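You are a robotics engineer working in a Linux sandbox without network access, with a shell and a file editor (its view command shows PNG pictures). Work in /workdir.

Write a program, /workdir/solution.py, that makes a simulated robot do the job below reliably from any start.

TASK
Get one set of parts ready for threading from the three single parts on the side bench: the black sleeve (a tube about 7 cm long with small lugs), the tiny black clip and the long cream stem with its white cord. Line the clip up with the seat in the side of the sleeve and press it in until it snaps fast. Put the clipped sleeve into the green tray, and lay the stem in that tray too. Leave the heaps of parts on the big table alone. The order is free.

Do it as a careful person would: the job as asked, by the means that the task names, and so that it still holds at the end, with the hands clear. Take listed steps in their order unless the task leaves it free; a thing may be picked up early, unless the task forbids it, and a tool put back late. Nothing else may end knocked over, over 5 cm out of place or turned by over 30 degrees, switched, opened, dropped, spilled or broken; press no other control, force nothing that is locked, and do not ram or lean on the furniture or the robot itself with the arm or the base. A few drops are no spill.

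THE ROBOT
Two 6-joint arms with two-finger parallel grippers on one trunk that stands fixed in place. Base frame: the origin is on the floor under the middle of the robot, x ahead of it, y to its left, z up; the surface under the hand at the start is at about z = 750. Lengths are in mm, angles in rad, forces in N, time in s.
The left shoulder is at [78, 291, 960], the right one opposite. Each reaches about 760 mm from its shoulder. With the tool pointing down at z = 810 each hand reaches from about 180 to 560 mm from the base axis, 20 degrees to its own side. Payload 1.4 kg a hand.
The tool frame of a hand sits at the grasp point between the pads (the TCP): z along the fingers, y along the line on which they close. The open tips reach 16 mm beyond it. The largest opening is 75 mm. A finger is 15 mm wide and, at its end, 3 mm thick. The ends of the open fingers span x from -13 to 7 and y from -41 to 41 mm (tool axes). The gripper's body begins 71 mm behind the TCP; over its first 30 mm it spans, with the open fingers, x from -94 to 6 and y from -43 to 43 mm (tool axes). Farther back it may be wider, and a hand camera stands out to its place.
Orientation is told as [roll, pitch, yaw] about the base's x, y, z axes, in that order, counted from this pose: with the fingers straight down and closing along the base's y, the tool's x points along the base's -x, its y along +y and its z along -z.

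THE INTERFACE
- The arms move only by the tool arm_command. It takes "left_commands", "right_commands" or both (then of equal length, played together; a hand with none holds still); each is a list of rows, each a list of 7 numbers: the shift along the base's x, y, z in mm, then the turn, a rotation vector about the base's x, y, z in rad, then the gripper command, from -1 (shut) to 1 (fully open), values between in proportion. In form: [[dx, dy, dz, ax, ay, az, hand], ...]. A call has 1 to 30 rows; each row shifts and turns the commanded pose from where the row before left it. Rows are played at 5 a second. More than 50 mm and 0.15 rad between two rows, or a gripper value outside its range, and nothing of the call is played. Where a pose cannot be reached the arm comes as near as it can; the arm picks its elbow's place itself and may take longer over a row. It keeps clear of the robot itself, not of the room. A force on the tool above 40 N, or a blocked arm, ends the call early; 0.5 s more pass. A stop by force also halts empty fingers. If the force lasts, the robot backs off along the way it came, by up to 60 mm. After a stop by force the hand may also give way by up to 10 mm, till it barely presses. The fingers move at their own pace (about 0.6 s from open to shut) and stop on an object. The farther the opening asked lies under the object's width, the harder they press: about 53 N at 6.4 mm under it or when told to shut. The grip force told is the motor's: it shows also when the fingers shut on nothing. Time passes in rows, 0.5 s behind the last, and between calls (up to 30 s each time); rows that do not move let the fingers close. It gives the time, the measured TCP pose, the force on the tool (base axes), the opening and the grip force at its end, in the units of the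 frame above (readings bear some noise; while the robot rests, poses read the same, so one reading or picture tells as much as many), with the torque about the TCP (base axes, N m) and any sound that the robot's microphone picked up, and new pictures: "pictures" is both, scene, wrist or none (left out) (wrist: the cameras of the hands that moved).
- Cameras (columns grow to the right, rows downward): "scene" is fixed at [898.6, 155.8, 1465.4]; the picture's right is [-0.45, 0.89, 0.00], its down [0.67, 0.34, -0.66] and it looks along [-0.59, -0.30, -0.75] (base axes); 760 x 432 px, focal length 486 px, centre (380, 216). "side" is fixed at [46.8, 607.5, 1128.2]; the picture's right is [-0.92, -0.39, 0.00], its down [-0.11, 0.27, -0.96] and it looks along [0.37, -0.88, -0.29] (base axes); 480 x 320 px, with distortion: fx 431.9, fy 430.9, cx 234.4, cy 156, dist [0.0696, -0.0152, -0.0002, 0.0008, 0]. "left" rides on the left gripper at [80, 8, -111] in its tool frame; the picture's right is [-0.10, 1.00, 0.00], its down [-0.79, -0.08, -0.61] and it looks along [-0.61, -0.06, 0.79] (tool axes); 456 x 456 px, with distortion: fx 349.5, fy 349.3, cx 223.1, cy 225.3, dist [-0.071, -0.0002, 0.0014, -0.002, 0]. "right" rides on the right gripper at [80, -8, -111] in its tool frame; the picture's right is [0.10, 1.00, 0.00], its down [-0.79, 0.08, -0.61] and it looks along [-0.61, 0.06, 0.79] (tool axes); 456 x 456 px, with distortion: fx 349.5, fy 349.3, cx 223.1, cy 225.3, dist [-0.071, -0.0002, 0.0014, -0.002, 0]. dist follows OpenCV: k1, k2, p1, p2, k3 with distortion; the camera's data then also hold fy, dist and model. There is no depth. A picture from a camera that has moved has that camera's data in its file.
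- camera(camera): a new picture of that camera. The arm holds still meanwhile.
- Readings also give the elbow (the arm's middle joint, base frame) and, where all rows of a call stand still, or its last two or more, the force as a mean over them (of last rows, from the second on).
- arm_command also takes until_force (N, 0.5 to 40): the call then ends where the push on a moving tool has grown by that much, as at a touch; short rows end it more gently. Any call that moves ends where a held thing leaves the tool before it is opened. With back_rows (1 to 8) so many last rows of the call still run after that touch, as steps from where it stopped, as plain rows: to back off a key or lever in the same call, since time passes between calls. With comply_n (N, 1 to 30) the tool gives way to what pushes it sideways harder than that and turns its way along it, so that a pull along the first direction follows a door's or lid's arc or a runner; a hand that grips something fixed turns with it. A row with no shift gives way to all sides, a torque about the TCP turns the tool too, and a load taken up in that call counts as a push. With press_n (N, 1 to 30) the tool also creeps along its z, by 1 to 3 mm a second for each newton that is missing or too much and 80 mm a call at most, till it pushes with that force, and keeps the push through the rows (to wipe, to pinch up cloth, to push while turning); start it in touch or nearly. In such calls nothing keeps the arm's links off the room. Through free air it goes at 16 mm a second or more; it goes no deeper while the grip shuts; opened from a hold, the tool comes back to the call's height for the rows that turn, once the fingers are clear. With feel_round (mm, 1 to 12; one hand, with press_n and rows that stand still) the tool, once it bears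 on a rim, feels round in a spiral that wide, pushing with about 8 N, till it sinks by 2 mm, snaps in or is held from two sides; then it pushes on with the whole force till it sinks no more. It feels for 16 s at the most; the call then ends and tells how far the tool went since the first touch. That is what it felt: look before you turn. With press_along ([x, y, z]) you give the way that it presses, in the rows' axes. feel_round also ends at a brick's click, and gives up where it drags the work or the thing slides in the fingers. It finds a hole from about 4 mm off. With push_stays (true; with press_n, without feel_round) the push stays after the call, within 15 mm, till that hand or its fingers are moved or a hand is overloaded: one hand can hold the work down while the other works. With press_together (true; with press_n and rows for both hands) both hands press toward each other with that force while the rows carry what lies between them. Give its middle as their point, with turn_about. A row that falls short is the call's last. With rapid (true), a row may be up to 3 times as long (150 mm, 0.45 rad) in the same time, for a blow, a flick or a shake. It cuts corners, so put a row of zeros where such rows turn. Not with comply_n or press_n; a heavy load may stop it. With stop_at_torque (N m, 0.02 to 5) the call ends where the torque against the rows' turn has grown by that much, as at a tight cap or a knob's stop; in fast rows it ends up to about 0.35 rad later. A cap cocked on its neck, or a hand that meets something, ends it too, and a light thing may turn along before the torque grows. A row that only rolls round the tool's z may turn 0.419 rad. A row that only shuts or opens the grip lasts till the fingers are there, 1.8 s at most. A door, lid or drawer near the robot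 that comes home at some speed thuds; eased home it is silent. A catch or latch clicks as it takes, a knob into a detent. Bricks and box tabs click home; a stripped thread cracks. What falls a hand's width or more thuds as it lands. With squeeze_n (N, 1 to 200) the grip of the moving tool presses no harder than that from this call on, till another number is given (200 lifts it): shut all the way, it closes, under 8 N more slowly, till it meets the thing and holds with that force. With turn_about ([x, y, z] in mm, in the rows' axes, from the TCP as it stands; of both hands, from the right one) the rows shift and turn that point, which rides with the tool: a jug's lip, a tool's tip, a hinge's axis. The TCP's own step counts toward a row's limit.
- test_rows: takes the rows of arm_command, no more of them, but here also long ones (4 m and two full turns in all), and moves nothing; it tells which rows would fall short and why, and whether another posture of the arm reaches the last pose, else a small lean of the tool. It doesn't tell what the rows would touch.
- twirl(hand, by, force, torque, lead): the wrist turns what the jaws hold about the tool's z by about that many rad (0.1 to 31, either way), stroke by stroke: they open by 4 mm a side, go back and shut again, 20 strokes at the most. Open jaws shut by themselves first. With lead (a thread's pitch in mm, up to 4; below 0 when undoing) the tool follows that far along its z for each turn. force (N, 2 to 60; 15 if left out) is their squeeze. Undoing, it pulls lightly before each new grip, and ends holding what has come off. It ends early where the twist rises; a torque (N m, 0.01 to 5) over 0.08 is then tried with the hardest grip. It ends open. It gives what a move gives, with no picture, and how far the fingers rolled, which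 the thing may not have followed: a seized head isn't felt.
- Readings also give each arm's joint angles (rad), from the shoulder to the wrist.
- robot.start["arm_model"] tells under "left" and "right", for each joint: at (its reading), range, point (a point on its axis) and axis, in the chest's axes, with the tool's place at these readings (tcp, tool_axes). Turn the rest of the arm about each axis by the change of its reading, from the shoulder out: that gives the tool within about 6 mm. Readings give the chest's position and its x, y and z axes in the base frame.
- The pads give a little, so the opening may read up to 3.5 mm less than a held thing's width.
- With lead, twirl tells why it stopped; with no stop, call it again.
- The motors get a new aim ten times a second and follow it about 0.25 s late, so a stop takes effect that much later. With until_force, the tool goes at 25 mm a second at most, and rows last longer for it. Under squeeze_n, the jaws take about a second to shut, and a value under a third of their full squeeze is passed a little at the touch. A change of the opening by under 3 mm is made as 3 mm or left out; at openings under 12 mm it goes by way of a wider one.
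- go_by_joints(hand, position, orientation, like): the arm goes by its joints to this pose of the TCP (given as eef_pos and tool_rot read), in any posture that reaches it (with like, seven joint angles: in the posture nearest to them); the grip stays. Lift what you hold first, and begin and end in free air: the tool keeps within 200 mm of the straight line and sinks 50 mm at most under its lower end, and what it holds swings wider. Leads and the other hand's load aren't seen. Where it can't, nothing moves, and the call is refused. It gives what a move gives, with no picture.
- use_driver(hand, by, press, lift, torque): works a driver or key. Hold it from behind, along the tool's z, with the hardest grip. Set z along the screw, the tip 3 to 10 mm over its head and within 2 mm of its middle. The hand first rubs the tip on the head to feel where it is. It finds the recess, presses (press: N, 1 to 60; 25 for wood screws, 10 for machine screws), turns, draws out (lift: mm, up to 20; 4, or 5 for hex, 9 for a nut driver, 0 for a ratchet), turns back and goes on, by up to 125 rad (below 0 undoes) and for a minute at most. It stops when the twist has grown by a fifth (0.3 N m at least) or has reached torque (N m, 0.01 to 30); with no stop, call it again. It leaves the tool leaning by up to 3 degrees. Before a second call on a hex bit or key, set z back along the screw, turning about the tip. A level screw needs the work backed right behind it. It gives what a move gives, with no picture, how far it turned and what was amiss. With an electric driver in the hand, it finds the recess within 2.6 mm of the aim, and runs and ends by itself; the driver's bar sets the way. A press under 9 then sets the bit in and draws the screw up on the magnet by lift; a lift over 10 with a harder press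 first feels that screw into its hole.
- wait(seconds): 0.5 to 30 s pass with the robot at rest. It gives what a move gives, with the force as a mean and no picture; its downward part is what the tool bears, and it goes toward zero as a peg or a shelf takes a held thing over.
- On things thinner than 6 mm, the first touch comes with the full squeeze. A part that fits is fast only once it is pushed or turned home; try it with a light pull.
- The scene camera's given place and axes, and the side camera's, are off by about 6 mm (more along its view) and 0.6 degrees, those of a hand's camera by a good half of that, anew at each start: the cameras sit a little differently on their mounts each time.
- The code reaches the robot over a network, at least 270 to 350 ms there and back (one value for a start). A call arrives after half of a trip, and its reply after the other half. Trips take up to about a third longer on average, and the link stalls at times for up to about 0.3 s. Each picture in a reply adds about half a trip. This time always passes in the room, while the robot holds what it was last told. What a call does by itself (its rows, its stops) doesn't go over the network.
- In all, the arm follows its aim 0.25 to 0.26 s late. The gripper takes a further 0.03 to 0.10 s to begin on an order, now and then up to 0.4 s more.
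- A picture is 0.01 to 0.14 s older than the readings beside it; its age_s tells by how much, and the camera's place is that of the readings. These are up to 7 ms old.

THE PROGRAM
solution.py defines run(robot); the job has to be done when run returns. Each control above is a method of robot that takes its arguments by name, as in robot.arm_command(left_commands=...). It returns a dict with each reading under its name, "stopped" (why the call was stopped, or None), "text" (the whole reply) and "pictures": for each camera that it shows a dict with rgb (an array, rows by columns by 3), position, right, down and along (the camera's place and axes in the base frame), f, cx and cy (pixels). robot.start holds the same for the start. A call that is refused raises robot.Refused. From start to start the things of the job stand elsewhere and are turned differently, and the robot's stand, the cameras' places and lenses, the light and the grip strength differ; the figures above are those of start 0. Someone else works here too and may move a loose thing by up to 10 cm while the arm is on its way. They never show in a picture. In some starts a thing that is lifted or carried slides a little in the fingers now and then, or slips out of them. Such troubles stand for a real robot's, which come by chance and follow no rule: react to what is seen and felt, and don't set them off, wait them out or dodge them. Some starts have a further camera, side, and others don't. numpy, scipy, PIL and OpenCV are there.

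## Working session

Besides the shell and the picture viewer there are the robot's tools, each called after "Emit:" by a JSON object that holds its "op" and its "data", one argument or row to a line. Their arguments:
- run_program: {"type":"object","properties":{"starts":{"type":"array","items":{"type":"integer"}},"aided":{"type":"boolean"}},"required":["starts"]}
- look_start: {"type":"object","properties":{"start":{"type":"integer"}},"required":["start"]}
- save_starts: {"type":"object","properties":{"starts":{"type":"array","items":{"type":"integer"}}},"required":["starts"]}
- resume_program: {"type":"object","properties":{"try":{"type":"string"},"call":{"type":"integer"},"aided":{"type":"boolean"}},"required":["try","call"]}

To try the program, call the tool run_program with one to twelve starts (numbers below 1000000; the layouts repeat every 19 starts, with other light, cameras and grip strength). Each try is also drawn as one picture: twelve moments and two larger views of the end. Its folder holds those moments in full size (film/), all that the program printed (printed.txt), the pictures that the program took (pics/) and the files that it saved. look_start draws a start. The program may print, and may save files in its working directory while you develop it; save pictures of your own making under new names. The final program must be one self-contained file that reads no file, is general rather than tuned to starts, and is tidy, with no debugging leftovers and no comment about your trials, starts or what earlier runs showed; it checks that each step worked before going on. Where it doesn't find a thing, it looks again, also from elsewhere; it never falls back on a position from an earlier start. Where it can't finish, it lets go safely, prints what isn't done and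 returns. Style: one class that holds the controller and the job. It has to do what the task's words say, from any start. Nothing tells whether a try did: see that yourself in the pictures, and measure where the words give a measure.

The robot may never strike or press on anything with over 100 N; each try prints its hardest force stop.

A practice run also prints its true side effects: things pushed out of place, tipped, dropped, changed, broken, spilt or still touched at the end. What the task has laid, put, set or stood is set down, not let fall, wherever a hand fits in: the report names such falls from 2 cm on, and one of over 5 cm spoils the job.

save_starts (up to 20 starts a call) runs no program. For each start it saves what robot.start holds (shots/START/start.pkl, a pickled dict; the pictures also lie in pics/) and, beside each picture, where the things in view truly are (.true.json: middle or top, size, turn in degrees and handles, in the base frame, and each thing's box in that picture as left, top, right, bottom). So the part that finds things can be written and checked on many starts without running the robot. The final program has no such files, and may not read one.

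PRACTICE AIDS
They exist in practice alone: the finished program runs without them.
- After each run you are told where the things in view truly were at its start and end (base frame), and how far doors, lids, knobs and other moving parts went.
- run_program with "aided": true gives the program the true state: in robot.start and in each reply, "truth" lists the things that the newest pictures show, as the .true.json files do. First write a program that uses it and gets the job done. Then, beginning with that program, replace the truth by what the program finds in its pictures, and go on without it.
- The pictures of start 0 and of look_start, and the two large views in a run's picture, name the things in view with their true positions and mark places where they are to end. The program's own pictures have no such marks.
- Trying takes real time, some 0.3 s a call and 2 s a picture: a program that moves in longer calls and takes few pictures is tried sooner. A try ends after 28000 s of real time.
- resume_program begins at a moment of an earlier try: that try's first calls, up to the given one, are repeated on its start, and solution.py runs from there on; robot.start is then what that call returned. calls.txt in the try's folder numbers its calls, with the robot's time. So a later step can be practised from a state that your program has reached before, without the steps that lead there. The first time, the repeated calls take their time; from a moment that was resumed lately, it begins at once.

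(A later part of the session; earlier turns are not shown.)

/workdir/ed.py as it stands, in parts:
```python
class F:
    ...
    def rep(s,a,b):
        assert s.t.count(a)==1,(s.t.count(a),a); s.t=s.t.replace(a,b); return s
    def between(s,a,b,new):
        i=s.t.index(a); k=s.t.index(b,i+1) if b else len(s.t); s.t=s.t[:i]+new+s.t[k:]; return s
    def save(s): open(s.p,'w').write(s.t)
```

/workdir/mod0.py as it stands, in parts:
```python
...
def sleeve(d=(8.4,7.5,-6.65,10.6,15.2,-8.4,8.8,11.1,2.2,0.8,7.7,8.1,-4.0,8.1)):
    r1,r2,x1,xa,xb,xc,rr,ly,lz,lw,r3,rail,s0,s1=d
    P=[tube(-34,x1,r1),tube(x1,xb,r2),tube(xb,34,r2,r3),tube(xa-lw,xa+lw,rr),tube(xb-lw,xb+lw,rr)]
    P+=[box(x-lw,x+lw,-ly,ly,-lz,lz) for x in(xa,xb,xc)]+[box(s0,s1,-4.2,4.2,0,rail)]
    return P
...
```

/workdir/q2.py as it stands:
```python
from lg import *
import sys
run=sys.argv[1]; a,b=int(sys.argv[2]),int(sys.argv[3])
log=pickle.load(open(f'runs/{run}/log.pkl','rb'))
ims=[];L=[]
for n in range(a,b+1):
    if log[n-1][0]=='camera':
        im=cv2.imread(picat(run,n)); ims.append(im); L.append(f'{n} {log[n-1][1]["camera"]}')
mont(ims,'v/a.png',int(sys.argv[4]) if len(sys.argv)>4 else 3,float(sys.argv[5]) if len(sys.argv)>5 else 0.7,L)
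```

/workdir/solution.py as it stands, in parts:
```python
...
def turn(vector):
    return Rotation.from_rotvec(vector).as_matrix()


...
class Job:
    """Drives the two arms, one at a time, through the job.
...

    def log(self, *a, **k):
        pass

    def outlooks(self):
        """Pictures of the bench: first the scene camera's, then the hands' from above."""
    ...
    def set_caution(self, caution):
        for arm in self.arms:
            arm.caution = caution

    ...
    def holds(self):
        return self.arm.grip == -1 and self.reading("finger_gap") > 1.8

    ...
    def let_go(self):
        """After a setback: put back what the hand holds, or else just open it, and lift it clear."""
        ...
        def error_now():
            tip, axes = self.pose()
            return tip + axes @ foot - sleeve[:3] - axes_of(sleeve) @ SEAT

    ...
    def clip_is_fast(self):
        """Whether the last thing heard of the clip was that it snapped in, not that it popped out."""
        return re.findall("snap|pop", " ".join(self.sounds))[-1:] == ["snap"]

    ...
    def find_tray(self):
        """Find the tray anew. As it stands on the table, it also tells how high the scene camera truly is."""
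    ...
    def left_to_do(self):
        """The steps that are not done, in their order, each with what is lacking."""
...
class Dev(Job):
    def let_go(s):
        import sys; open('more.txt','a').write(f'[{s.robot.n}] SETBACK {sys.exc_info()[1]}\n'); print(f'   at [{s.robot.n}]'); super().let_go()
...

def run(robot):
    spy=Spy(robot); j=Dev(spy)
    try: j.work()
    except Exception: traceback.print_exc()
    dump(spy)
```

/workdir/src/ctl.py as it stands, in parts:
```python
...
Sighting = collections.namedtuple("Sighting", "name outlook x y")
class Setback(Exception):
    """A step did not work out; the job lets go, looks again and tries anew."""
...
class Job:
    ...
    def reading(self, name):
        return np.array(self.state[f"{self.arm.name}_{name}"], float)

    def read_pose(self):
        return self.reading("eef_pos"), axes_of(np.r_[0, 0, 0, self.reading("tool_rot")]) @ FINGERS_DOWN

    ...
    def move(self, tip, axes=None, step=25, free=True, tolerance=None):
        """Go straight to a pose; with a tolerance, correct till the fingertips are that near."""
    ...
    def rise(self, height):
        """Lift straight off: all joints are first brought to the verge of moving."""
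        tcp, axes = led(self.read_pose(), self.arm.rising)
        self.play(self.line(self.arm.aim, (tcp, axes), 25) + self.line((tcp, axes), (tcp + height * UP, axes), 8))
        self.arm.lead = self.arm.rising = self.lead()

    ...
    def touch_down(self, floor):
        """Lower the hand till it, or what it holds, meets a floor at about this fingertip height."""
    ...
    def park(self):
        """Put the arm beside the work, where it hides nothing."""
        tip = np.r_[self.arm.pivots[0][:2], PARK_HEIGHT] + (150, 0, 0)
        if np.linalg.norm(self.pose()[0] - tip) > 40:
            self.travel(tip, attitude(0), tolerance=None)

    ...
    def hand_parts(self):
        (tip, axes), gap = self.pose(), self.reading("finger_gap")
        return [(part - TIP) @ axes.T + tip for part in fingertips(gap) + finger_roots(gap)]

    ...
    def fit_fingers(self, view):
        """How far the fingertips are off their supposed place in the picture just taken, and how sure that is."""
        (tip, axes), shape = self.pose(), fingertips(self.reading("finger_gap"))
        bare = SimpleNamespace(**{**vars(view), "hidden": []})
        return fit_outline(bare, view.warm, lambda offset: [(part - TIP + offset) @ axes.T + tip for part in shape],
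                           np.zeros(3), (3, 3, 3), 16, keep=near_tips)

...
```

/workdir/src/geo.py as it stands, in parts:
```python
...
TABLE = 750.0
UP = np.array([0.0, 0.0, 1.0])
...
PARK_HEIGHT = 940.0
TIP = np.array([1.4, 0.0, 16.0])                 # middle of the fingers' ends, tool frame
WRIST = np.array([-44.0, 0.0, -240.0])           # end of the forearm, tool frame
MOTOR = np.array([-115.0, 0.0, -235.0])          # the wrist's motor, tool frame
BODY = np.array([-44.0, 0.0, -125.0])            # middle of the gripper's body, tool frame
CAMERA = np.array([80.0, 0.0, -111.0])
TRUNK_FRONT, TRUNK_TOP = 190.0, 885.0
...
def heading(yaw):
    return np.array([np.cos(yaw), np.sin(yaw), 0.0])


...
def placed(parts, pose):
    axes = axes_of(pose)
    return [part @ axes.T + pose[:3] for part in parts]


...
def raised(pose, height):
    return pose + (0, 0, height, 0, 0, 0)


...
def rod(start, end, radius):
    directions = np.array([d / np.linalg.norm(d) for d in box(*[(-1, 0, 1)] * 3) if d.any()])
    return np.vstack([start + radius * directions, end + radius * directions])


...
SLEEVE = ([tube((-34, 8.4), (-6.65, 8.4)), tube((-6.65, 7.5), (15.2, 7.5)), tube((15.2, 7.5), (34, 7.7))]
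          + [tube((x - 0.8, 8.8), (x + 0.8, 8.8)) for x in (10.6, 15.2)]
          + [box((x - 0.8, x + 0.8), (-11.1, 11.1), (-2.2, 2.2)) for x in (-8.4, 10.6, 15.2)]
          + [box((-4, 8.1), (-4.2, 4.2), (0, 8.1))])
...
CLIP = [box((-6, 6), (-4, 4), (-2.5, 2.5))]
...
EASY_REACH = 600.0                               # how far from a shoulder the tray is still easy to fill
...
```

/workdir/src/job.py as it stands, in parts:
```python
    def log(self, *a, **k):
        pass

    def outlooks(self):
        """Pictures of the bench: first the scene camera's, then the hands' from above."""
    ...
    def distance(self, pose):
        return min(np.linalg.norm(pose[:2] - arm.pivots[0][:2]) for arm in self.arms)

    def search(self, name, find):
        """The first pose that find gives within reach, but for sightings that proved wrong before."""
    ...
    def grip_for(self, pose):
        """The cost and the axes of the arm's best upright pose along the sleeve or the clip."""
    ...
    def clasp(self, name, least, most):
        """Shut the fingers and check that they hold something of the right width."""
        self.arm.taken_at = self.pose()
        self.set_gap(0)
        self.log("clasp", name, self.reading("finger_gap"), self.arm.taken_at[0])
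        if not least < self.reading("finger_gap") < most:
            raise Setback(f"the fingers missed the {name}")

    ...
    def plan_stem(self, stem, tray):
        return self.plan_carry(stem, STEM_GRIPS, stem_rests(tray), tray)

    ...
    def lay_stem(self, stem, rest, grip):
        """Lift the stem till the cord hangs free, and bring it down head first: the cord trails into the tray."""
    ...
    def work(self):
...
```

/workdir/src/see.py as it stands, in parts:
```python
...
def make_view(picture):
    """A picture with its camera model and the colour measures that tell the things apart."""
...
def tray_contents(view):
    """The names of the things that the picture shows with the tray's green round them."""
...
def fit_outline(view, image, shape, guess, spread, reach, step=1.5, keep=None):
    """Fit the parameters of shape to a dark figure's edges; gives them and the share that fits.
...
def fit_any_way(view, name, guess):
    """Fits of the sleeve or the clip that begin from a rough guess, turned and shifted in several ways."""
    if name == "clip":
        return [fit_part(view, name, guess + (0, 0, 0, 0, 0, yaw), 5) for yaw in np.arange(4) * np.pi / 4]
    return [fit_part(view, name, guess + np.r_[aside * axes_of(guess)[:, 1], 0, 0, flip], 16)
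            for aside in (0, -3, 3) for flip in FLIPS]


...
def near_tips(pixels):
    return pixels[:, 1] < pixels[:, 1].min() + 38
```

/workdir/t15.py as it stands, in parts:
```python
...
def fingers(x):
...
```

View /workdir/v/a.png

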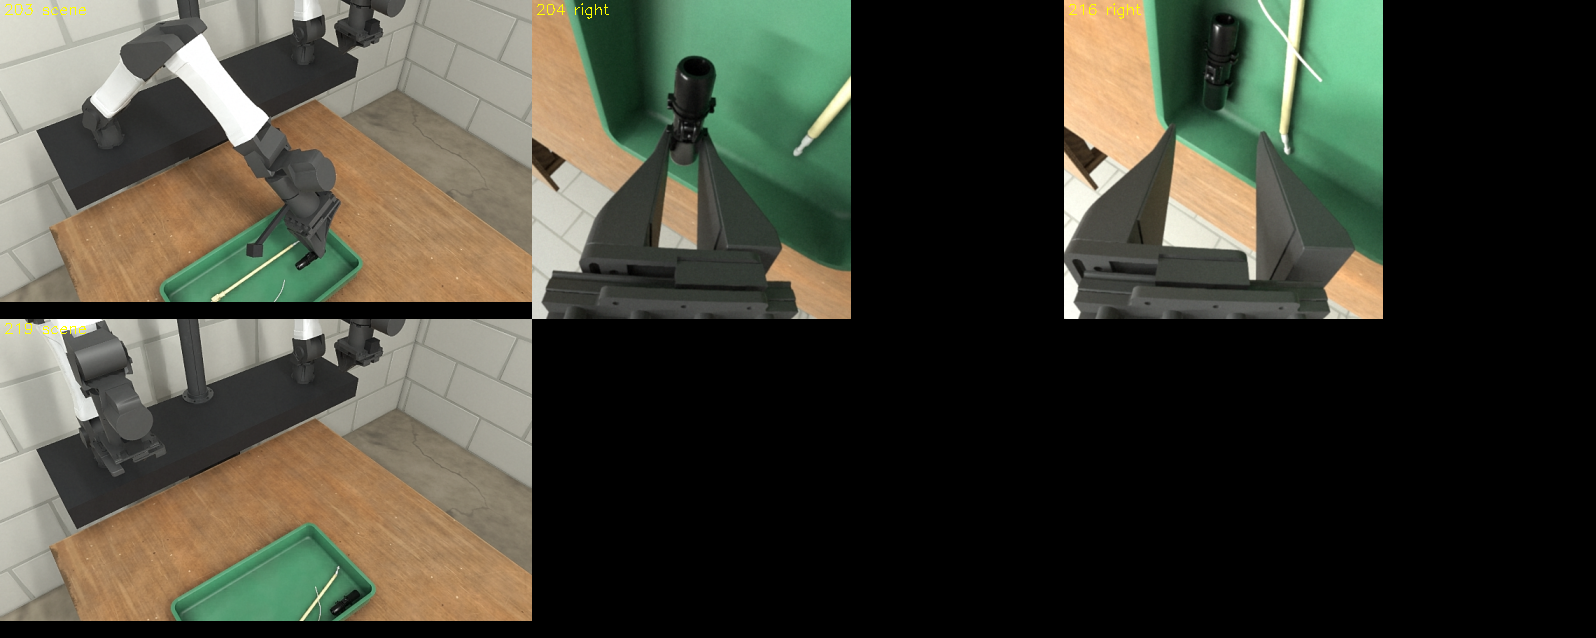

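```bash
cd /workdir && python3 - <<'E'
import glob,re,numpy as np
S={}
for f in glob.glob('runs/04[1-4]_*/more.txt')+glob.glob('runs/055_*/more.txt'):
    for l in open(f):
        m=re.match(r'\[(\d+)\] \w (recognise|track) (clip|sleeve) .* ([\d.]+)$',l.strip())
        if m: S.setdefault((m[2],m[3]),[]).append((float(m[4]),f[5:-9],m[1]))
for k,v in S.items():
    v.sort(); print(k,len(v),np.percentile([x[0] for x in v],[1,5,25,50,95]).round(2)); print('   ',v[:12])
Z={}
for f in glob.glob('runs/04[1-4]_*/more.txt')+glob.glob('runs/055_*/more.txt'):
    for l in open(f):
        m=re.match(r'\[(\d+)\] \w clasp (stem|sleeve|clip) [\d.]+ \[(.*)\]',l.strip())
        if m: Z.setdefault(m[2],[]).append(float(m[3].split()[2]))
for k,v in Z.items(): print(k,np.sort(v).round(0))
E
python3 q2.py 055_start141 186 196 3 0.9
```

```text
('recognise', 'sleeve') 244 [0.97 1.17 1.55 1.68 1.98]
    [(0.63, '055_start136', '145'), (0.7, '055_start144', '213'), (0.9, '042_start102', '176'), (1.06, '041_start5', '201'), (1.06, '041_start5', '233'), (1.08, '041_start5', '217'), (1.1, '042_start5', '205'), (1.11, '041_start5', '193'), (1.13, '041_start5', '209'), (1.14, '042_start6', '142'), (1.16, '041_start5', '185'), (1.16, '041_start5', '225')]
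('recognise', 'clip') 142 [0.9  2.24 2.63 2.96 3.69]
    [(0.13, '041_start100', '105'), (0.86, '055_start141', '216'), (0.95, '055_start141', '216'), (1.15, '055_start141', '216'), (1.23, '055_start141', '196'), (2.13, '044_start128', '154'), (2.18, '041_start3', '114'), (2.24, '043_start120', '207'), (2.26, '042_start110', '123'), (2.28, '041_start10', '88'), (2.3, '041_start6', '202'), (2.32, '041_start10', '85')]
('track', 'clip') 208 [1.36 1.47 1.78 2.08 3.06]
    [(1.08, '055_start145', '130'), (1.27, '043_start115', '129'), (1.36, '041_start12', '134'), (1.42, '055_start136', '135'), (1.42, '055_start147', '132'), (1.45, '042_start107', '127'), (1.45, '055_start133', '139'), (1.46, '044_start122', '140'), (1.46, '044_start124', '149'), (1.46, '055_start136', '138'), (1.47, '042_start110', '134'), (1.48, '055_start137', '132')]
('track', 'sleeve') 526 [1.09 1.17 1.42 1.55 1.86]
    [(0.35, '055_start141', '166'), (0.49, '043_start112', '193'), (0.51, '043_start112', '206'), (1.06, '043_start120', '236'), (1.08, '043_start120', '239'), (1.09, '041_start101', '231'), (1.1, '043_start120', '255'), (1.12, '043_start120', '151'), (1.13, '043_start120', '181'), (1.13, '043_start120', '242'), (1.13, '043_start120', '261'), (1.14, '043_start120', '139')]
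stem [746. 746. 747. 747. 748. 748. 749. 749. 749. 749. 749. 749. 750. 750.
 750. 751. 751. 751. 752. 752. 752. 752. 752. 753. 753. 753. 753. 753.
 753. 753. 753. 753. 754. 754. 754. 754. 754. 754. 754. 754. 754. 754.
 755. 755. 755. 756. 756. 756. 756. 757. 757. 757. 757. 758. 758. 758.
 758. 758. 759. 759. 759. 762. 763. 764. 765.]
clip [748. 748. 748. 749. 750. 750. 750. 750. 750. 751. 751. 751. 751. 751.
 751. 751. 751. 751. 751. 752. 752. 752. 752. 752. 752. 752. 753. 753.
 753. 753. 753. 753. 754. 754. 754. 754. 754. 754. 754. 755. 756. 756.
 757. 757. 757. 757. 757. 757. 757. 758. 758. 758. 759. 759. 759. 759.
 760. 761. 761. 762. 763.]
sleeve [744. 745. 747. 748. 748. 748. 749. 749. 749. 750. 750. 750. 750. 750.
 751. 751. 751. 751. 751. 751. 752. 752. 752. 752. 752. 752. 753. 753.
 753. 754. 754. 754. 754. 754. 754. 755. 755. 755. 755. 756. 756. 756.
 756. 757. 757. 757. 757. 757. 757. 758. 758. 758. 759. 759. 759. 759.
 759. 759. 760. 760. 760. 762. 764. 764. 765. 765. 766.]
```

View /workdir/v/a.png

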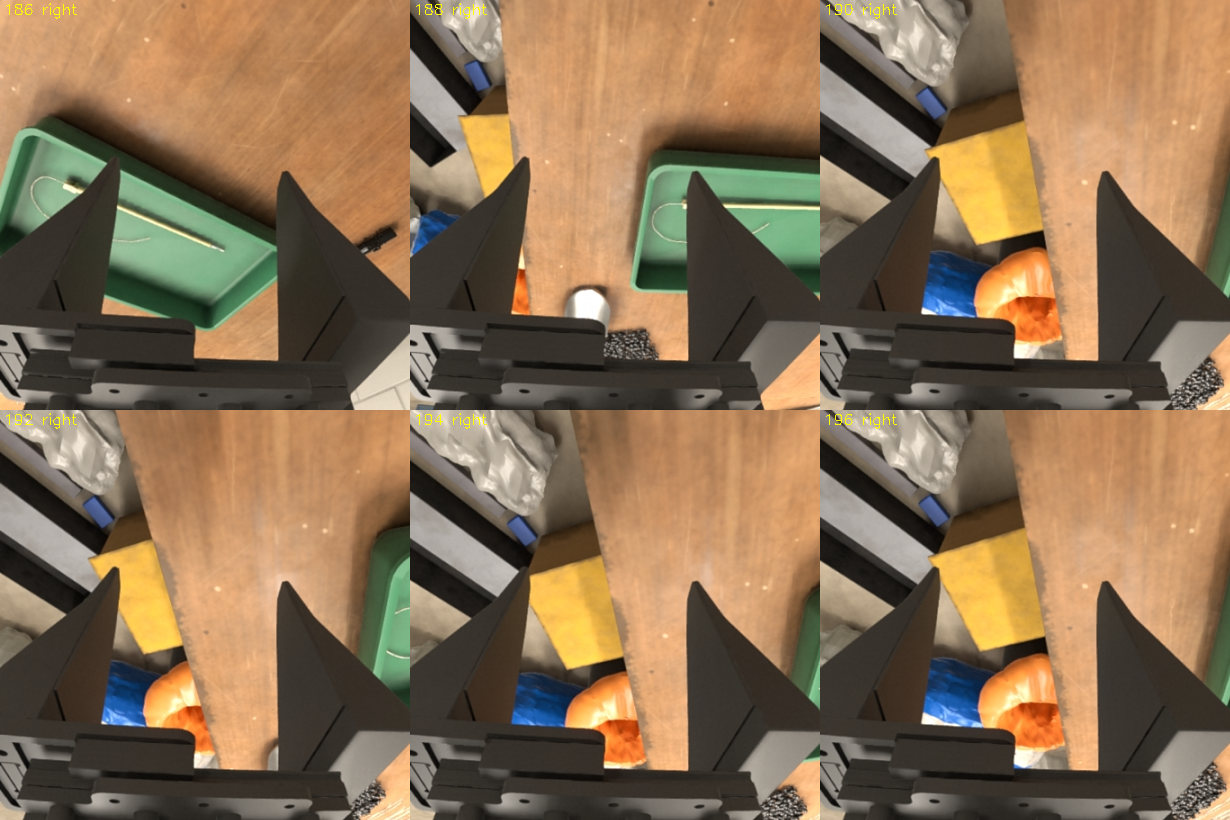

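```bash
cd /workdir && cat ed.py && python3 - <<'E'
from ed import F
g=F('geo')
g.rep('''RANGES = {"clip": 600, "sleeve": 690, "stem": 780, "tray": 780}    # how far from a shoulder to look
CRAMPED = 800.0                                  # cost from which on a pose is shunned
UNSEEN = 0.1                                     # chance that ground out of the picture is taken
''','''CRAMPED = 800.0                                  # cost from which on a pose is shunned
UNSEEN = 0.1                                     # chance that ground out of the picture is taken

# How far from a shoulder each thing is looked for.
RANGES = {"clip": 600, "sleeve": 690, "stem": 780, "tray": 780}
# The share of its outline that has to fit the picture: to know a thing, and to follow it between the fingers.
FIT_TO_KNOW = {"clip": 0.37, "sleeve": 0.48}
FIT_TO_FOLLOW = {"clip": 0.19, "sleeve": 0.41}
''')
g.save()
s=F('see')
s.rep('''gives its pose and a score that is above 1 for a fair fit.''','''gives its pose and the share of its outline that fits.''')
s.rep('''        pose, share = fit_outline(view, view.warm, lambda pose: placed(CLIP, pose), guess,
                                  (10, 10, 0, 0, 0, 0.2), reach)
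        return pose, share / 0.22
''','''        return fit_outline(view, view.warm, lambda pose: placed(CLIP, pose), guess, (10, 10, 0, 0, 0, 0.2), reach)
''')
s.rep('''    pose, share = fit_outline(view, np.minimum(view.warm, 1.3 * tint * view.orange), lambda pose: placed(SLEEVE, pose),
                              guess * (1, 1, 1, 0.6, 0, 1), (10, 10, 3, 0.05, 0, 0.2), reach)
''','''    dimmed = np.minimum(view.warm, 1.3 * tint * view.orange)
    pose, share = fit_outline(view, dimmed, lambda pose: placed(SLEEVE, pose),
                              guess * (1, 1, 1, 0.6, 0, 1), (10, 10, 3, 0.05, 0, 0.2), reach)
''')
s.rep('return pose, share / 0.48','return pose, share')
s.rep('''def near_tips(pixels):
''','''def near_tips(pixels):
    """Which of the fingers' pixels lie near their ends; these point up in a hand's picture."""
''')
s.save()
c=F('ctl')
c.rep('''        for self.arm in self.arms:
            self.arm.aim = self.read_pose()
''','''        for arm in self.arms:
            self.arm = arm
            arm.aim = self.read_pose()
''')
c.between('''    @contextlib.contextmanager
    def using(self, arm):''','''    def reading(self, name):''','''    def for_each_arm(self, reckon):
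        """What reckon gives for each arm in turn; the present arm stays the one at work."""
        present, results = self.arm, []
        for arm in self.arms:
            self.arm = arm
            results.append(reckon())
        self.arm = present
        return results

''')
c.between('''    def overview(self):''','''    def fit_fingers(self''','''    def arm_parts(self):
        (tip, axes), elbow = self.pose(), self.reading("elbow")
        wrist, motor, body, camera = (np.array([WRIST, MOTOR, BODY, CAMERA]) - TIP) @ axes.T + tip
        return self.hand_parts() + [rod(self.arm.pivots[1], elbow, 60), rod(elbow, wrist, 60),
                                    rod(wrist, motor, 65), rod(wrist, body, 70), rod(body, camera, 30)]

    def overview(self):
        """A picture from the scene camera, with both arms marked as hiding."""
        view = make_view(self.robot.camera(camera="scene")["pictures"]["scene"])
        view.eye -= self.scene_drop * UP
        view.hidden = [part for parts in self.for_each_arm(self.arm_parts) for part in parts]
        return view

''')
c.save()
j=F('job')
j.rep('''        for self.arm in self.arms:
            self.park()
        yield self.overview()
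        for self.arm in self.arms:
            inward = -np.sign(self.arm.pivots[0][1])
            for swing in (1.0, 0.5, 0.0):
                tip = np.r_[self.arm.pivots[0][:2], PARK_HEIGHT] + 340 * heading(inward * swing)
''','''        self.for_each_arm(self.park)
        yield self.overview()
        for arm in self.arms:
            self.arm, inward = arm, -np.sign(arm.pivots[0][1])
            for swing in (1.0, 0.5, 0.0):
                tip = np.r_[arm.pivots[0][:2], PARK_HEIGHT] + 340 * heading(inward * swing)
''')
j.rep('''    def distance(self, pose):
''','''    def distance(self, pose):
        """How far a thing lies from the nearer shoulder, seen from above."""
''')
j.between('''    def search(self, name, find):''','''    @contextlib.contextmanager
    def verifying''','''    def search(self, name, find):
        """The first pose that find gives within reach, but for sightings that proved wrong before."""
        for number, view in enumerate(self.outlooks()):
            self.view = view
            poses = [pose for pose in find(view) if self.distance(pose) < RANGES[name] and pose[0] > TRUNK_FRONT]
            for pose in poses[:2]:
                self.sightings[name] = Sighting(name, number, *np.round(pose[:2] / 20))
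                if self.sightings[name] not in self.mistakes:
                    self.log("search", name, number, pose)
                    return pose
            if name in tray_contents(view) and self.sightings.get(name) not in self.mistakes:
                self.stowed.add(name)
                raise Setback(f"the {name} already lies in the tray")
        self.mistakes.clear()
        raise Setback(f"the {name} is nowhere to be seen")

''')
j.rep('''            pose, score = max(fit_any_way(view, name, guess),''','''            pose, share = max(fit_any_way(view, name, guess),''')
j.rep('''            self.log("recognise", name, pose=pose, score=score, view=view)
            if score > 1 and''','''            self.log("recognise", name, pose=pose, score=share / FIT_TO_KNOW[name], view=view)
            if share > FIT_TO_KNOW[name] and''')
j.rep('''        pose, score = wide if wide[1] > 1.1 * near[1] else near
        self.log("track", name, pose=pose, score=score, view=view)
        if score < 1:''','''        pose, share = wide if wide[1] > 1.1 * near[1] else near
        self.log("track", name, pose=pose, score=share / FIT_TO_FOLLOW[name], view=view)
        if share < FIT_TO_FOLLOW[name]:''')
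j.rep('costs = [cost() for self.arm in self.arms]','costs = self.for_each_arm(cost)')
j.rep('''    def set_down(self, tip, axes, gap):''','''    def take_from_table(self, name, least, most):
        """Feel for the table and clasp what lies there; gives by how much the hand reads too high."""
        self.touch_down(TABLE)
        self.clasp(name, least, most)
        return self.arm.taken_at[0][2] - TABLE

    def set_down(self, tip, axes, gap):''')
j.rep('''        return [(cost + min(self.plan_stem(stem, goal).cost for self.arm in self.arms) / 4, goal)
''','''        return [(cost + self.stem_cost(stem, goal) / 4, goal)
''')
j.rep('''    def stow_stem(self):''','''    def stem_cost(self, stem, tray):
        return min(self.for_each_arm(lambda: self.plan_stem(stem, tray).cost))

    def stow_stem(self):''')
j.rep('''                or self.distance(self.tray) > EASY_REACH
                or all(np.isinf(self.plan_stem(stem, self.tray).cost) for self.arm in self.arms)):''','''                or self.distance(self.tray) > EASY_REACH or np.isinf(self.stem_cost(stem, self.tray))):''')
j.rep('''        self.take_stem(stem, grip)
        self.lay_stem(stem, rest, grip)

    def take_stem(self, stem, grip):
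''','''        self.straddle_stem(stem, grip)
        too_high = self.take_from_table("stem", 3.5, 13)
        self.lay_stem(stem, raised(rest, too_high), grip)

    def straddle_stem(self, stem, grip):
        """Bring the open fingers down to both sides of the shaft, as the hand sees it from close by."""
''')
j.rep('''        self.move(tip + 14 * UP, axes, step=8, tolerance=5)
        self.touch_down(TABLE)
        self.clasp("stem", 3.5, 13)
''','''        self.move(tip + 17 * UP, axes, step=8, tolerance=5)
''')
j.rep('''        if all(self.grip_for(sleeve)[0] > CRAMPED or np.isinf(self.grip_for(clip)[0]) for self.arm in self.arms):''',
'''        if all(self.for_each_arm(lambda: self.grip_for(sleeve)[0] > CRAMPED or np.isinf(self.grip_for(clip)[0]))):''')
j.rep('''        self.touch_down(TABLE)
        self.clasp("sleeve", 11, 24)
        self.rise(25)
''','''        rest = raised(rest, self.take_from_table("sleeve", 11, 24))
        self.rise(25)
''')
j.save()
E
grep -n "for self\.\|using" src/ctl.py src/job.py
```

```text
class F:
    def __init__(s,n): s.p=f'/workdir/src/{n}.py'; s.t=open(s.p).read()
    def rep(s,a,b):
        assert s.t.count(a)==1,(s.t.count(a),a); s.t=s.t.replace(a,b); return s
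    def between(s,a,b,new):
        i=s.t.index(a); k=s.t.index(b,i+1) if b else len(s.t); s.t=s.t[:i]+new+s.t[k:]; return s
    def save(s): open(s.p,'w').write(s.t)
```

```bash
cd /workdir && python3 - <<'E'
from ed import F
j=F('job')
j.rep('error = raw = error_now()','error = error_now()')
j.rep('error @ turn(sleeve[5] * UP), raw[2], np.degrees','error @ turn(sleeve[5] * UP), error_now()[2], np.degrees')
j.between('''    def left_to_do(self):''',None,'''    def left_to_do(self):
        """The steps that are not done, in their order, each with what is lacking.

        A tray that was set aside goes back once it holds the stem, or last of all if its place is far off.
        """
        steps = [(self.stow_stem, "stem" in self.stowed, "the stem is not in the tray"),
                 (self.snap_clip, self.clip_is_fast(), "the clip is not fast in the sleeve"),
                 (self.stow_sleeve, "sleeve" in self.stowed, "the sleeve is not in the tray")]
        if self.tray_home is not None:
            place = len(steps) if self.distance(self.tray_home) > EASY_REACH else 1
            steps.insert(place, (self.return_tray, False, "the tray is not back in its place"))
        return {step: lack for step, done, lack in steps if not done}

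    def work(self):
        """Take the steps one by one, each from a fresh look at the bench, and tell what is left undone."""
        tries = collections.Counter()
        for _ in range(MOST_ROUNDS):
            try:
                self.find_tray()
                self.log("left", *self.left_to_do().values())
                steps = [step for step in self.left_to_do()
                         if tries[step] < MOST_TRIES and (step != self.stow_sleeve or self.clip_is_fast())]
                if not steps:
                    break
                tries[steps[0]] += 1
                steps[0]()
                self.set_caution(0)
            except (Setback, self.robot.Refused) as setback:
                print(f"Setback: {setback}.")
                if isinstance(setback, OutOfReach):
                    self.arm.caution += 15
                self.let_go()
        lacks = self.left_to_do().values()
        print(f"Not done: {'; '.join(lacks)}." if lacks else "Done.")
''')
j.rep('''            above, aside = pose[:3] + 32 * UP - 8 * axes[:, 0], 22 * axes[:, 1] * (self.arm.grip == -1)
''','''            above = pose[:3] + 32 * UP - 8 * axes[:, 0]
            aside = (22 if self.holds() else 0) * axes[:, 1]
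''')
j.rep('''        Shut fingers keep a little to the side, so that they hide nothing.''','''        Fingers that hold something keep a little to the side, so that they do not hide it.''')
j.save()
g=F('geo')
g.rep('''# How far from a shoulder each thing''','''MOST_TRIES, MOST_ROUNDS = 8, 36                  # tries of one step, and of all steps together

# How far from a shoulder each thing''')
g.rep('''is taken

MOST_TRIES''','''is taken
MOST_TRIES''')
g.save()
E
cat > build.py <<'E'
import sys,os,re
parts=['geo','see','ctl','job']
s=''.join(open(f'src/{p}.py').read() for p in parts)
if sys.argv[1:]==['final']:
    s=s.replace('\n    def log(self, *a, **k):\n        pass\n','')
    s=re.sub(r'^ *self\.log\(.*\)\n','',s,flags=re.M)
    s+='\n\ndef run(robot):\n    Job(robot).work()\n'
    assert 'log(' not in s.replace('np.log(','')
else:
    for a in sys.argv[1:]: s+='\n\n'+open(f'src/{a}.py').read()
open('solution.py','w').write(s)
compile(s,'solution.py','exec'); print(len(s.splitlines()),'lines')
E
python3 build.py final; awk 'length>120{print FILENAME": "FNR": "length}' solution.py; python3 -m pyflakes solution.py 2>&1 | head; python3 -m pycodestyle --max-line-length=120 solution.py 2>&1 | head; python3 - <<'E'
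import ast,re
s=open('/workdir/solution.py').read()
t=ast.parse(s)
names=[n.name for n in ast.walk(t) if isinstance(n,(ast.FunctionDef,ast.ClassDef))]+[x.id for n in t.body if isinstance(n,ast.Assign) for tg in n.targets for x in ast.walk(tg) if isinstance(x,ast.Name)]
for n in names:
    if len(re.findall(r'\b'+n+r'\b',s))<2: print('unused',n)
for f in ast.walk(t):
    if isinstance(f,ast.FunctionDef):
        st={x.id for x in ast.walk(f) if isinstance(x,ast.Name) and isinstance(x.ctx,ast.Store)}|{a.arg for a in f.args.args}
        ld={x.id for x in ast.walk(f) if isinstance(x,ast.Name) and isinstance(x.ctx,ast.Load)}
        if st-ld-{'_','self'}: print(f.name,st-ld-{'_','self'})
E
```

```text
1437 lines
python3.13: No module named pyflakes
python3.13: No module named pycodestyle
unused __init__
```

```bash
cd /workdir && python3 build.py dev x6
```

```text
1515 lines
```

Emit:
{"op": "run_program", "data": {
  "starts": [147,148,149,150,151,152,153,154,155,156,157,158],
  "aided": true
}}

```text
start 147: the program ran to its end; ended at 322 s after 213 calls; force stops 0; side effects: none; picture: runs/056_start147/film.png
truly, at the start (base frame, mm): spare black sleeve middle [332.0, 80.0, 758.0], turned -102.0 degrees; green tray middle [525.0, -173.0, 776.0], turned 2.0 degrees; spare stem middle [389.0, -74.0, 754.0], turned 10.0 degrees; loose clip middle [280.0, 70.0, 752.0], turned 180.0 degrees; stem's tied cord middle [289.0, -191.0, 752.0]
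truly, at the end (base frame, mm): spare black sleeve middle [549.0, -100.0, 762.0], turned -88.0 degrees; green tray middle [524.0, -180.0, 772.0], turned 2.0 degrees; spare stem middle [508.0, -167.0, 758.0], turned 98.0 degrees; stem's tied cord middle [550.0, -246.0, 755.0]; white tip middle [492.0, -54.0, 757.0], turned to -1.9 degrees (shut 0.0, open 90.0); loose clip middle [549.0, -102.0, 771.0], turned 91.0 degrees
truly, parts that move: white tip turns from 0 (shut) to 90 (open) degrees: -1.2 at the start, -74.9 to -1.2 on the way, -1.9 at the end
  [170] heard: snap
Done.

start 148: the program ran to its end; ended at 351 s after 225 calls; force stops 0; side effects: none; picture: runs/056_start148/film.png
truly, at the start (base frame, mm): spare black sleeve middle [439.0, 100.0, 758.0], turned 50.0 degrees; green tray middle [525.0, -123.0, 776.0], turned 2.0 degrees; spare stem middle [389.0, -24.0, 754.0], turned 10.0 degrees; stem's tied cord middle [289.0, -141.0, 752.0]; loose clip middle [280.0, 120.0, 752.0], turned 180.0 degrees
truly, at the end (base frame, mm): spare black sleeve middle [529.0, -139.0, 762.0], turned 91.0 degrees; green tray middle [511.0, -186.0, 772.0], turned 2.0 degrees; spare stem middle [492.0, -159.0, 758.0], turned 93.0 degrees; stem's tied cord middle [472.0, -249.0, 756.0]; loose clip middle [529.0, -137.0, 771.0], turned 92.0 degrees
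truly, parts that move: white tip turns from 0 (shut) to 90 (open) degrees: -1.2 at the start, -73.7 to -1.2 on the way, -2.9 at the end
  [5] MOVED tray [525.0, -123.0, 776.0] [515.0, -155.0, 776.0]
  [6] MOVED tray [515.0, -155.0, 776.0] [505.0, -186.0, 776.0]
Setback: the tray has been moved.
   at [13]
  [177] heard: snap
Done.

start 149: the program ran to its end; ended at 321 s after 199 calls; force stops 0; side effects: none; picture: runs/056_start149/film.png
truly, at the start (base frame, mm): spare black sleeve middle [365.0, 0.0, 758.0], turned -71.0 degrees; green tray middle [623.0, 126.0, 776.0], turned 92.0 degrees; spare stem middle [524.0, -11.0, 754.0], turned 100.0 degrees; loose clip middle [380.0, -120.0, 752.0], turned -90.0 degrees; stem's tied cord middle [641.0, -110.0, 752.0]
truly, at the end (base frame, mm): spare black sleeve middle [567.0, 108.0, 762.0], turned -1.0 degrees; green tray middle [633.0, 131.0, 772.0], turned 92.0 degrees; spare stem middle [619.0, 159.0, 759.0], turned -179.0 degrees; white tip middle [504.0, 157.0, 757.0], turned to -1.2 degrees (shut 0.0, open 90.0); loose clip middle [569.0, 108.0, 771.0], turned 0.0 degrees
truly, parts that move: white tip turns from 0 (shut) to 90 (open) degrees: -1.2 at the start, -73.4 to -0.7 on the way, -1.2 at the end
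  [161] heard: snap
Done.

start 150: the program ran to its end; ended at 331 s after 208 calls; force stops 0; side effects: none; picture: runs/056_start150/film.png
truly, at the start (base frame, mm): spare black sleeve middle [316.0, -96.0, 758.0], turned 17.0 degrees; green tray middle [623.0, 126.0, 776.0], turned 92.0 degrees; spare stem middle [524.0, -11.0, 754.0], turned 100.0 degrees; loose clip middle [380.0, -120.0, 752.0], turned -90.0 degrees; stem's tied cord middle [641.0, -110.0, 752.0]
truly, at the end (base frame, mm): spare black sleeve middle [564.0, 98.0, 762.0], turned 2.0 degrees; green tray middle [630.0, 125.0, 772.0], turned 91.0 degrees; spare stem middle [635.0, 161.0, 758.0], turned -176.0 degrees; white tip middle [520.0, 153.0, 757.0], turned to -3.1 degrees (shut 0.0, open 90.0); loose clip middle [566.0, 98.0, 771.0], turned -179.0 degrees
truly, parts that move: white tip turns from 0 (shut) to 90 (open) degrees: -1.2 at the start, -68.5 to -1.2 on the way, -3.1 at the end
  [85] left hand out of reach, approached as far as the arm can: row 1 (row 1: the arm can't take that pose from this posture; short by 0.0 mm and 0.052 rad)
Setback: the left arm fell short.
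   at [85]
  [163] heard: snap
Done.

start 151: the program ran to its end; ended at 349 s after 221 calls; force stops 0; side effects: none; picture: runs/056_start151/film.png
truly, at the start (base frame, mm): spare black sleeve middle [427.0, 92.0, 758.0], turned -139.0 degrees; green tray middle [525.0, -173.0, 776.0], turned 2.0 degrees; spare stem middle [389.0, -74.0, 754.0], turned 10.0 degrees; stem's tied cord middle [289.0, -191.0, 752.0]
truly, at the end (base frame, mm): spare black sleeve middle [575.0, -209.0, 762.0], turned -92.0 degrees; green tray middle [610.0, -156.0, 772.0], turned -2.0 degrees; spare stem middle [604.0, -142.0, 758.0], turned 83.0 degrees; loose clip middle [575.0, -211.0, 771.0], turned -92.0 degrees
truly, parts that move: white tip turns from 0 (shut) to 90 (open) degrees: -1.2 at the start, -87.4 to -1.2 on the way, -86.4 at the end
  [5] MOVED tray [525.0, -173.0, 776.0] [575.0, -163.0, 776.0]
  [6] MOVED tray [575.0, -163.0, 776.0] [612.0, -155.0, 772.0]
Setback: the tray has been moved.
   at [13]
  [173] heard: snap
Done.

start 152: the program ran to its end; ended at 356 s after 218 calls; force stops 0; side effects: none; picture: runs/056_start152/film.png
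truly, at the start (base frame, mm): spare black sleeve middle [294.0, -32.0, 758.0], turned -39.0 degrees; green tray middle [575.0, -173.0, 776.0], turned 2.0 degrees; spare stem middle [439.0, -74.0, 754.0], turned 10.0 degrees; loose clip middle [330.0, 70.0, 752.0], turned 180.0 degrees; stem's tied cord middle [339.0, -191.0, 752.0]
truly, at the end (base frame, mm): spare black sleeve middle [697.0, -141.0, 762.0], turned 88.0 degrees; green tray middle [667.0, -145.0, 772.0], turned -1.0 degrees; spare stem middle [640.0, -160.0, 759.0], turned 90.0 degrees
truly, parts that move: white tip turns from 0 (shut) to 90 (open) degrees: -1.2 at the start, -86 to -1.1 on the way, -1.2 at the end
  [5] MOVED tray [575.0, -173.0, 776.0] [630.0, -162.0, 775.0]
  [6] MOVED tray [630.0, -162.0, 775.0] [662.0, -155.0, 772.0]
Setback: the tray has been moved.
   at [13]
  [148] heard: snap
Done.

start 153: the program ran to its end; ended at 363 s after 229 calls; force stops 0; side effects: none; picture: runs/056_start153/film.png
truly, at the start (base frame, mm): spare black sleeve middle [269.0, 5.0, 758.0], turned 11.0 degrees; green tray middle [525.0, -173.0, 776.0], turned 2.0 degrees; spare stem middle [389.0, -74.0, 754.0], turned 10.0 degrees; loose clip middle [280.0, 70.0, 752.0], turned 180.0 degrees; stem's tied cord middle [289.0, -191.0, 752.0]; steel scoop middle [800.0, -400.0, 771.0], turned 0.0 degrees
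truly, at the end (base frame, mm): spare black sleeve middle [636.0, -218.0, 762.0], turned -92.0 degrees; green tray middle [610.0, -184.0, 772.0], turned 0.0 degrees; spare stem middle [578.0, -197.0, 759.0], turned 87.0 degrees; stem's tied cord middle [581.0, -289.0, 756.0]
truly, parts that move: white tip turns from 0 (shut) to 90 (open) degrees: -2.2 at the start, -85.3 to -1.2 on the way, -1.2 at the end
  [5] MOVED tray [525.0, -173.0, 776.0] [603.0, -185.0, 774.0]
Setback: the tray has been moved.
   at [14]
  [185] heard: snap
Done.

start 154: the program ran to its end; ended at 345 s after 219 calls; force stops 0; side effects: none; picture: runs/056_start154/film.png
truly, at the start (base frame, mm): spare black sleeve middle [418.0, 144.0, 758.0], turned -70.0 degrees; green tray middle [525.0, -123.0, 776.0], turned 2.0 degrees; spare stem middle [389.0, -24.0, 754.0], turned 10.0 degrees; stem's tied cord middle [289.0, -141.0, 752.0]
truly, at the end (base frame, mm): spare black sleeve middle [558.0, -57.0, 762.0], turned -91.0 degrees; green tray middle [529.0, -125.0, 772.0], turned 1.0 degrees; spare stem middle [526.0, -142.0, 758.0], turned 106.0 degrees; stem's tied cord middle [592.0, -233.0, 755.0]; white tip middle [501.0, -32.0, 757.0], turned to 33.0 degrees (shut 0.0, open 90.0)
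truly, parts that move: white tip turns from 0 (shut) to 90 (open) degrees: -1.2 at the start, -78.8 to 33 on the way, 33 at the end
  [93] stopped in row 10 (right hand): the held thing left the tool; the commanded pose is now the measured one
Setback: stopped in row 10 (right hand): the held thing left the tool; the commanded pose is now the measured one.
   at [93]
  [181] heard: snap
Done.

start 155: the program ran to its end; ended at 319 s after 198 calls; force stops 0; side effects: none; picture: runs/056_start155/film.png
truly, at the start (base frame, mm): spare black sleeve middle [334.0, 154.0, 758.0], turned 30.0 degrees; green tray middle [525.0, -123.0, 776.0], turned 2.0 degrees; spare stem middle [389.0, -24.0, 754.0], turned 10.0 degrees; stem's tied cord middle [289.0, -141.0, 752.0]
truly, at the end (base frame, mm): spare black sleeve middle [553.0, -49.0, 762.0], turned -87.0 degrees; green tray middle [527.0, -116.0, 772.0], turned 2.0 degrees; spare stem middle [501.0, -128.0, 759.0], turned 92.0 degrees; stem's tied cord middle [552.0, -227.0, 756.0]
truly, parts that move: white tip turns from 0 (shut) to 90 (open) degrees: -1.2 at the start, -86.3 to -1.2 on the way, -1.2 at the end
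  [160] heard: snap
Done.

start 156: the program ran to its end; ended at 319 s after 206 calls; force stops 0; side effects: none; picture: runs/056_start156/film.png
truly, at the start (base frame, mm): spare black sleeve middle [432.0, 133.0, 758.0], turned 14.0 degrees; green tray middle [575.0, -123.0, 776.0], turned 2.0 degrees; spare stem middle [439.0, -24.0, 754.0], turned 10.0 degrees; loose clip middle [330.0, 120.0, 752.0], turned 180.0 degrees; stem's tied cord middle [339.0, -141.0, 752.0]
truly, at the end (base frame, mm): spare black sleeve middle [644.0, -58.0, 762.0], turned -86.0 degrees; green tray middle [577.0, -127.0, 772.0], turned 2.0 degrees; spare stem middle [546.0, -135.0, 759.0], turned 90.0 degrees; stem's tied cord middle [596.0, -220.0, 756.0]
truly, parts that move: white tip turns from 0 (shut) to 90 (open) degrees: -1.2 at the start, -87.4 to -1.2 on the way, -1.2 at the end
  [168] heard: snap
Done.

start 157: the program ran to its end; ended at 417 s after 263 calls; force stops 0; side effects: none; picture: runs/056_start157/film.png
truly, at the start (base frame, mm): spare black sleeve middle [394.0, 142.0, 758.0], turned -62.0 degrees; green tray middle [525.0, -173.0, 776.0], turned 2.0 degrees; spare stem middle [389.0, -74.0, 754.0], turned 10.0 degrees; loose clip middle [280.0, 70.0, 752.0], turned 180.0 degrees; stem's tied cord middle [289.0, -191.0, 752.0]
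truly, at the end (base frame, mm): spare black sleeve middle [677.0, -215.0, 762.0], turned 91.0 degrees; green tray middle [611.0, -177.0, 772.0], turned 0.0 degrees; spare stem middle [587.0, -194.0, 759.0], turned 90.0 degrees
truly, parts that move: white tip turns from 0 (shut) to 90 (open) degrees: -2.4 at the start, -84.3 to -1.2 on the way, -1.2 at the end
  [5] MOVED tray [525.0, -173.0, 776.0] [582.0, -174.0, 775.0]
  [6] MOVED tray [582.0, -174.0, 775.0] [607.0, -174.0, 774.0]
Setback: the tray has been moved.
   at [13]
  [176] heard: snap
Setback: the sleeve is out of reach.
   at [192]
Setback: the sleeve is out of reach.
   at [198]
  [256] MOVED clip [664.0, -214.0, 776.0] [677.0, -213.0, 771.0]
Done.

start 158: the program ran to its end; ended at 394 s after 244 calls; force stops 0; side effects: none; picture: runs/056_start158/film.png
truly, at the start (base frame, mm): spare black sleeve middle [256.0, -53.0, 758.0], turned 83.0 degrees; green tray middle [520.0, -176.0, 776.0], turned 3.0 degrees; spare stem middle [383.0, -77.0, 754.0], turned 7.0 degrees; loose clip middle [280.0, 70.0, 752.0], turned 180.0 degrees; stem's tied cord middle [246.0, -161.0, 760.0]
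truly, at the end (base frame, mm): spare black sleeve middle [577.0, -256.0, 762.0], turned 94.0 degrees; green tray middle [528.0, -180.0, 772.0], turned 4.0 degrees; spare stem middle [506.0, -199.0, 758.0], turned -86.0 degrees; white tip middle [502.0, -307.0, 757.0], turned to -60.8 degrees (shut 0.0, open 90.0); loose clip middle [577.0, -254.0, 771.0], turned 93.0 degrees; stem's tied cord middle [534.0, -109.0, 755.0]
truly, parts that move: white tip turns from 0 (shut) to 90 (open) degrees: 0.6 at the start, -60.8 to 1.2 on the way, -60.8 at the end
  [132] right hand out of reach, approached as far as the arm can: row 2 (row 2: the arm would meet the robot's body; short by 17.0 mm and 0.0 rad)
Setback: the right arm fell short.
   at [132]
  [197] heard: snap
Done.
```

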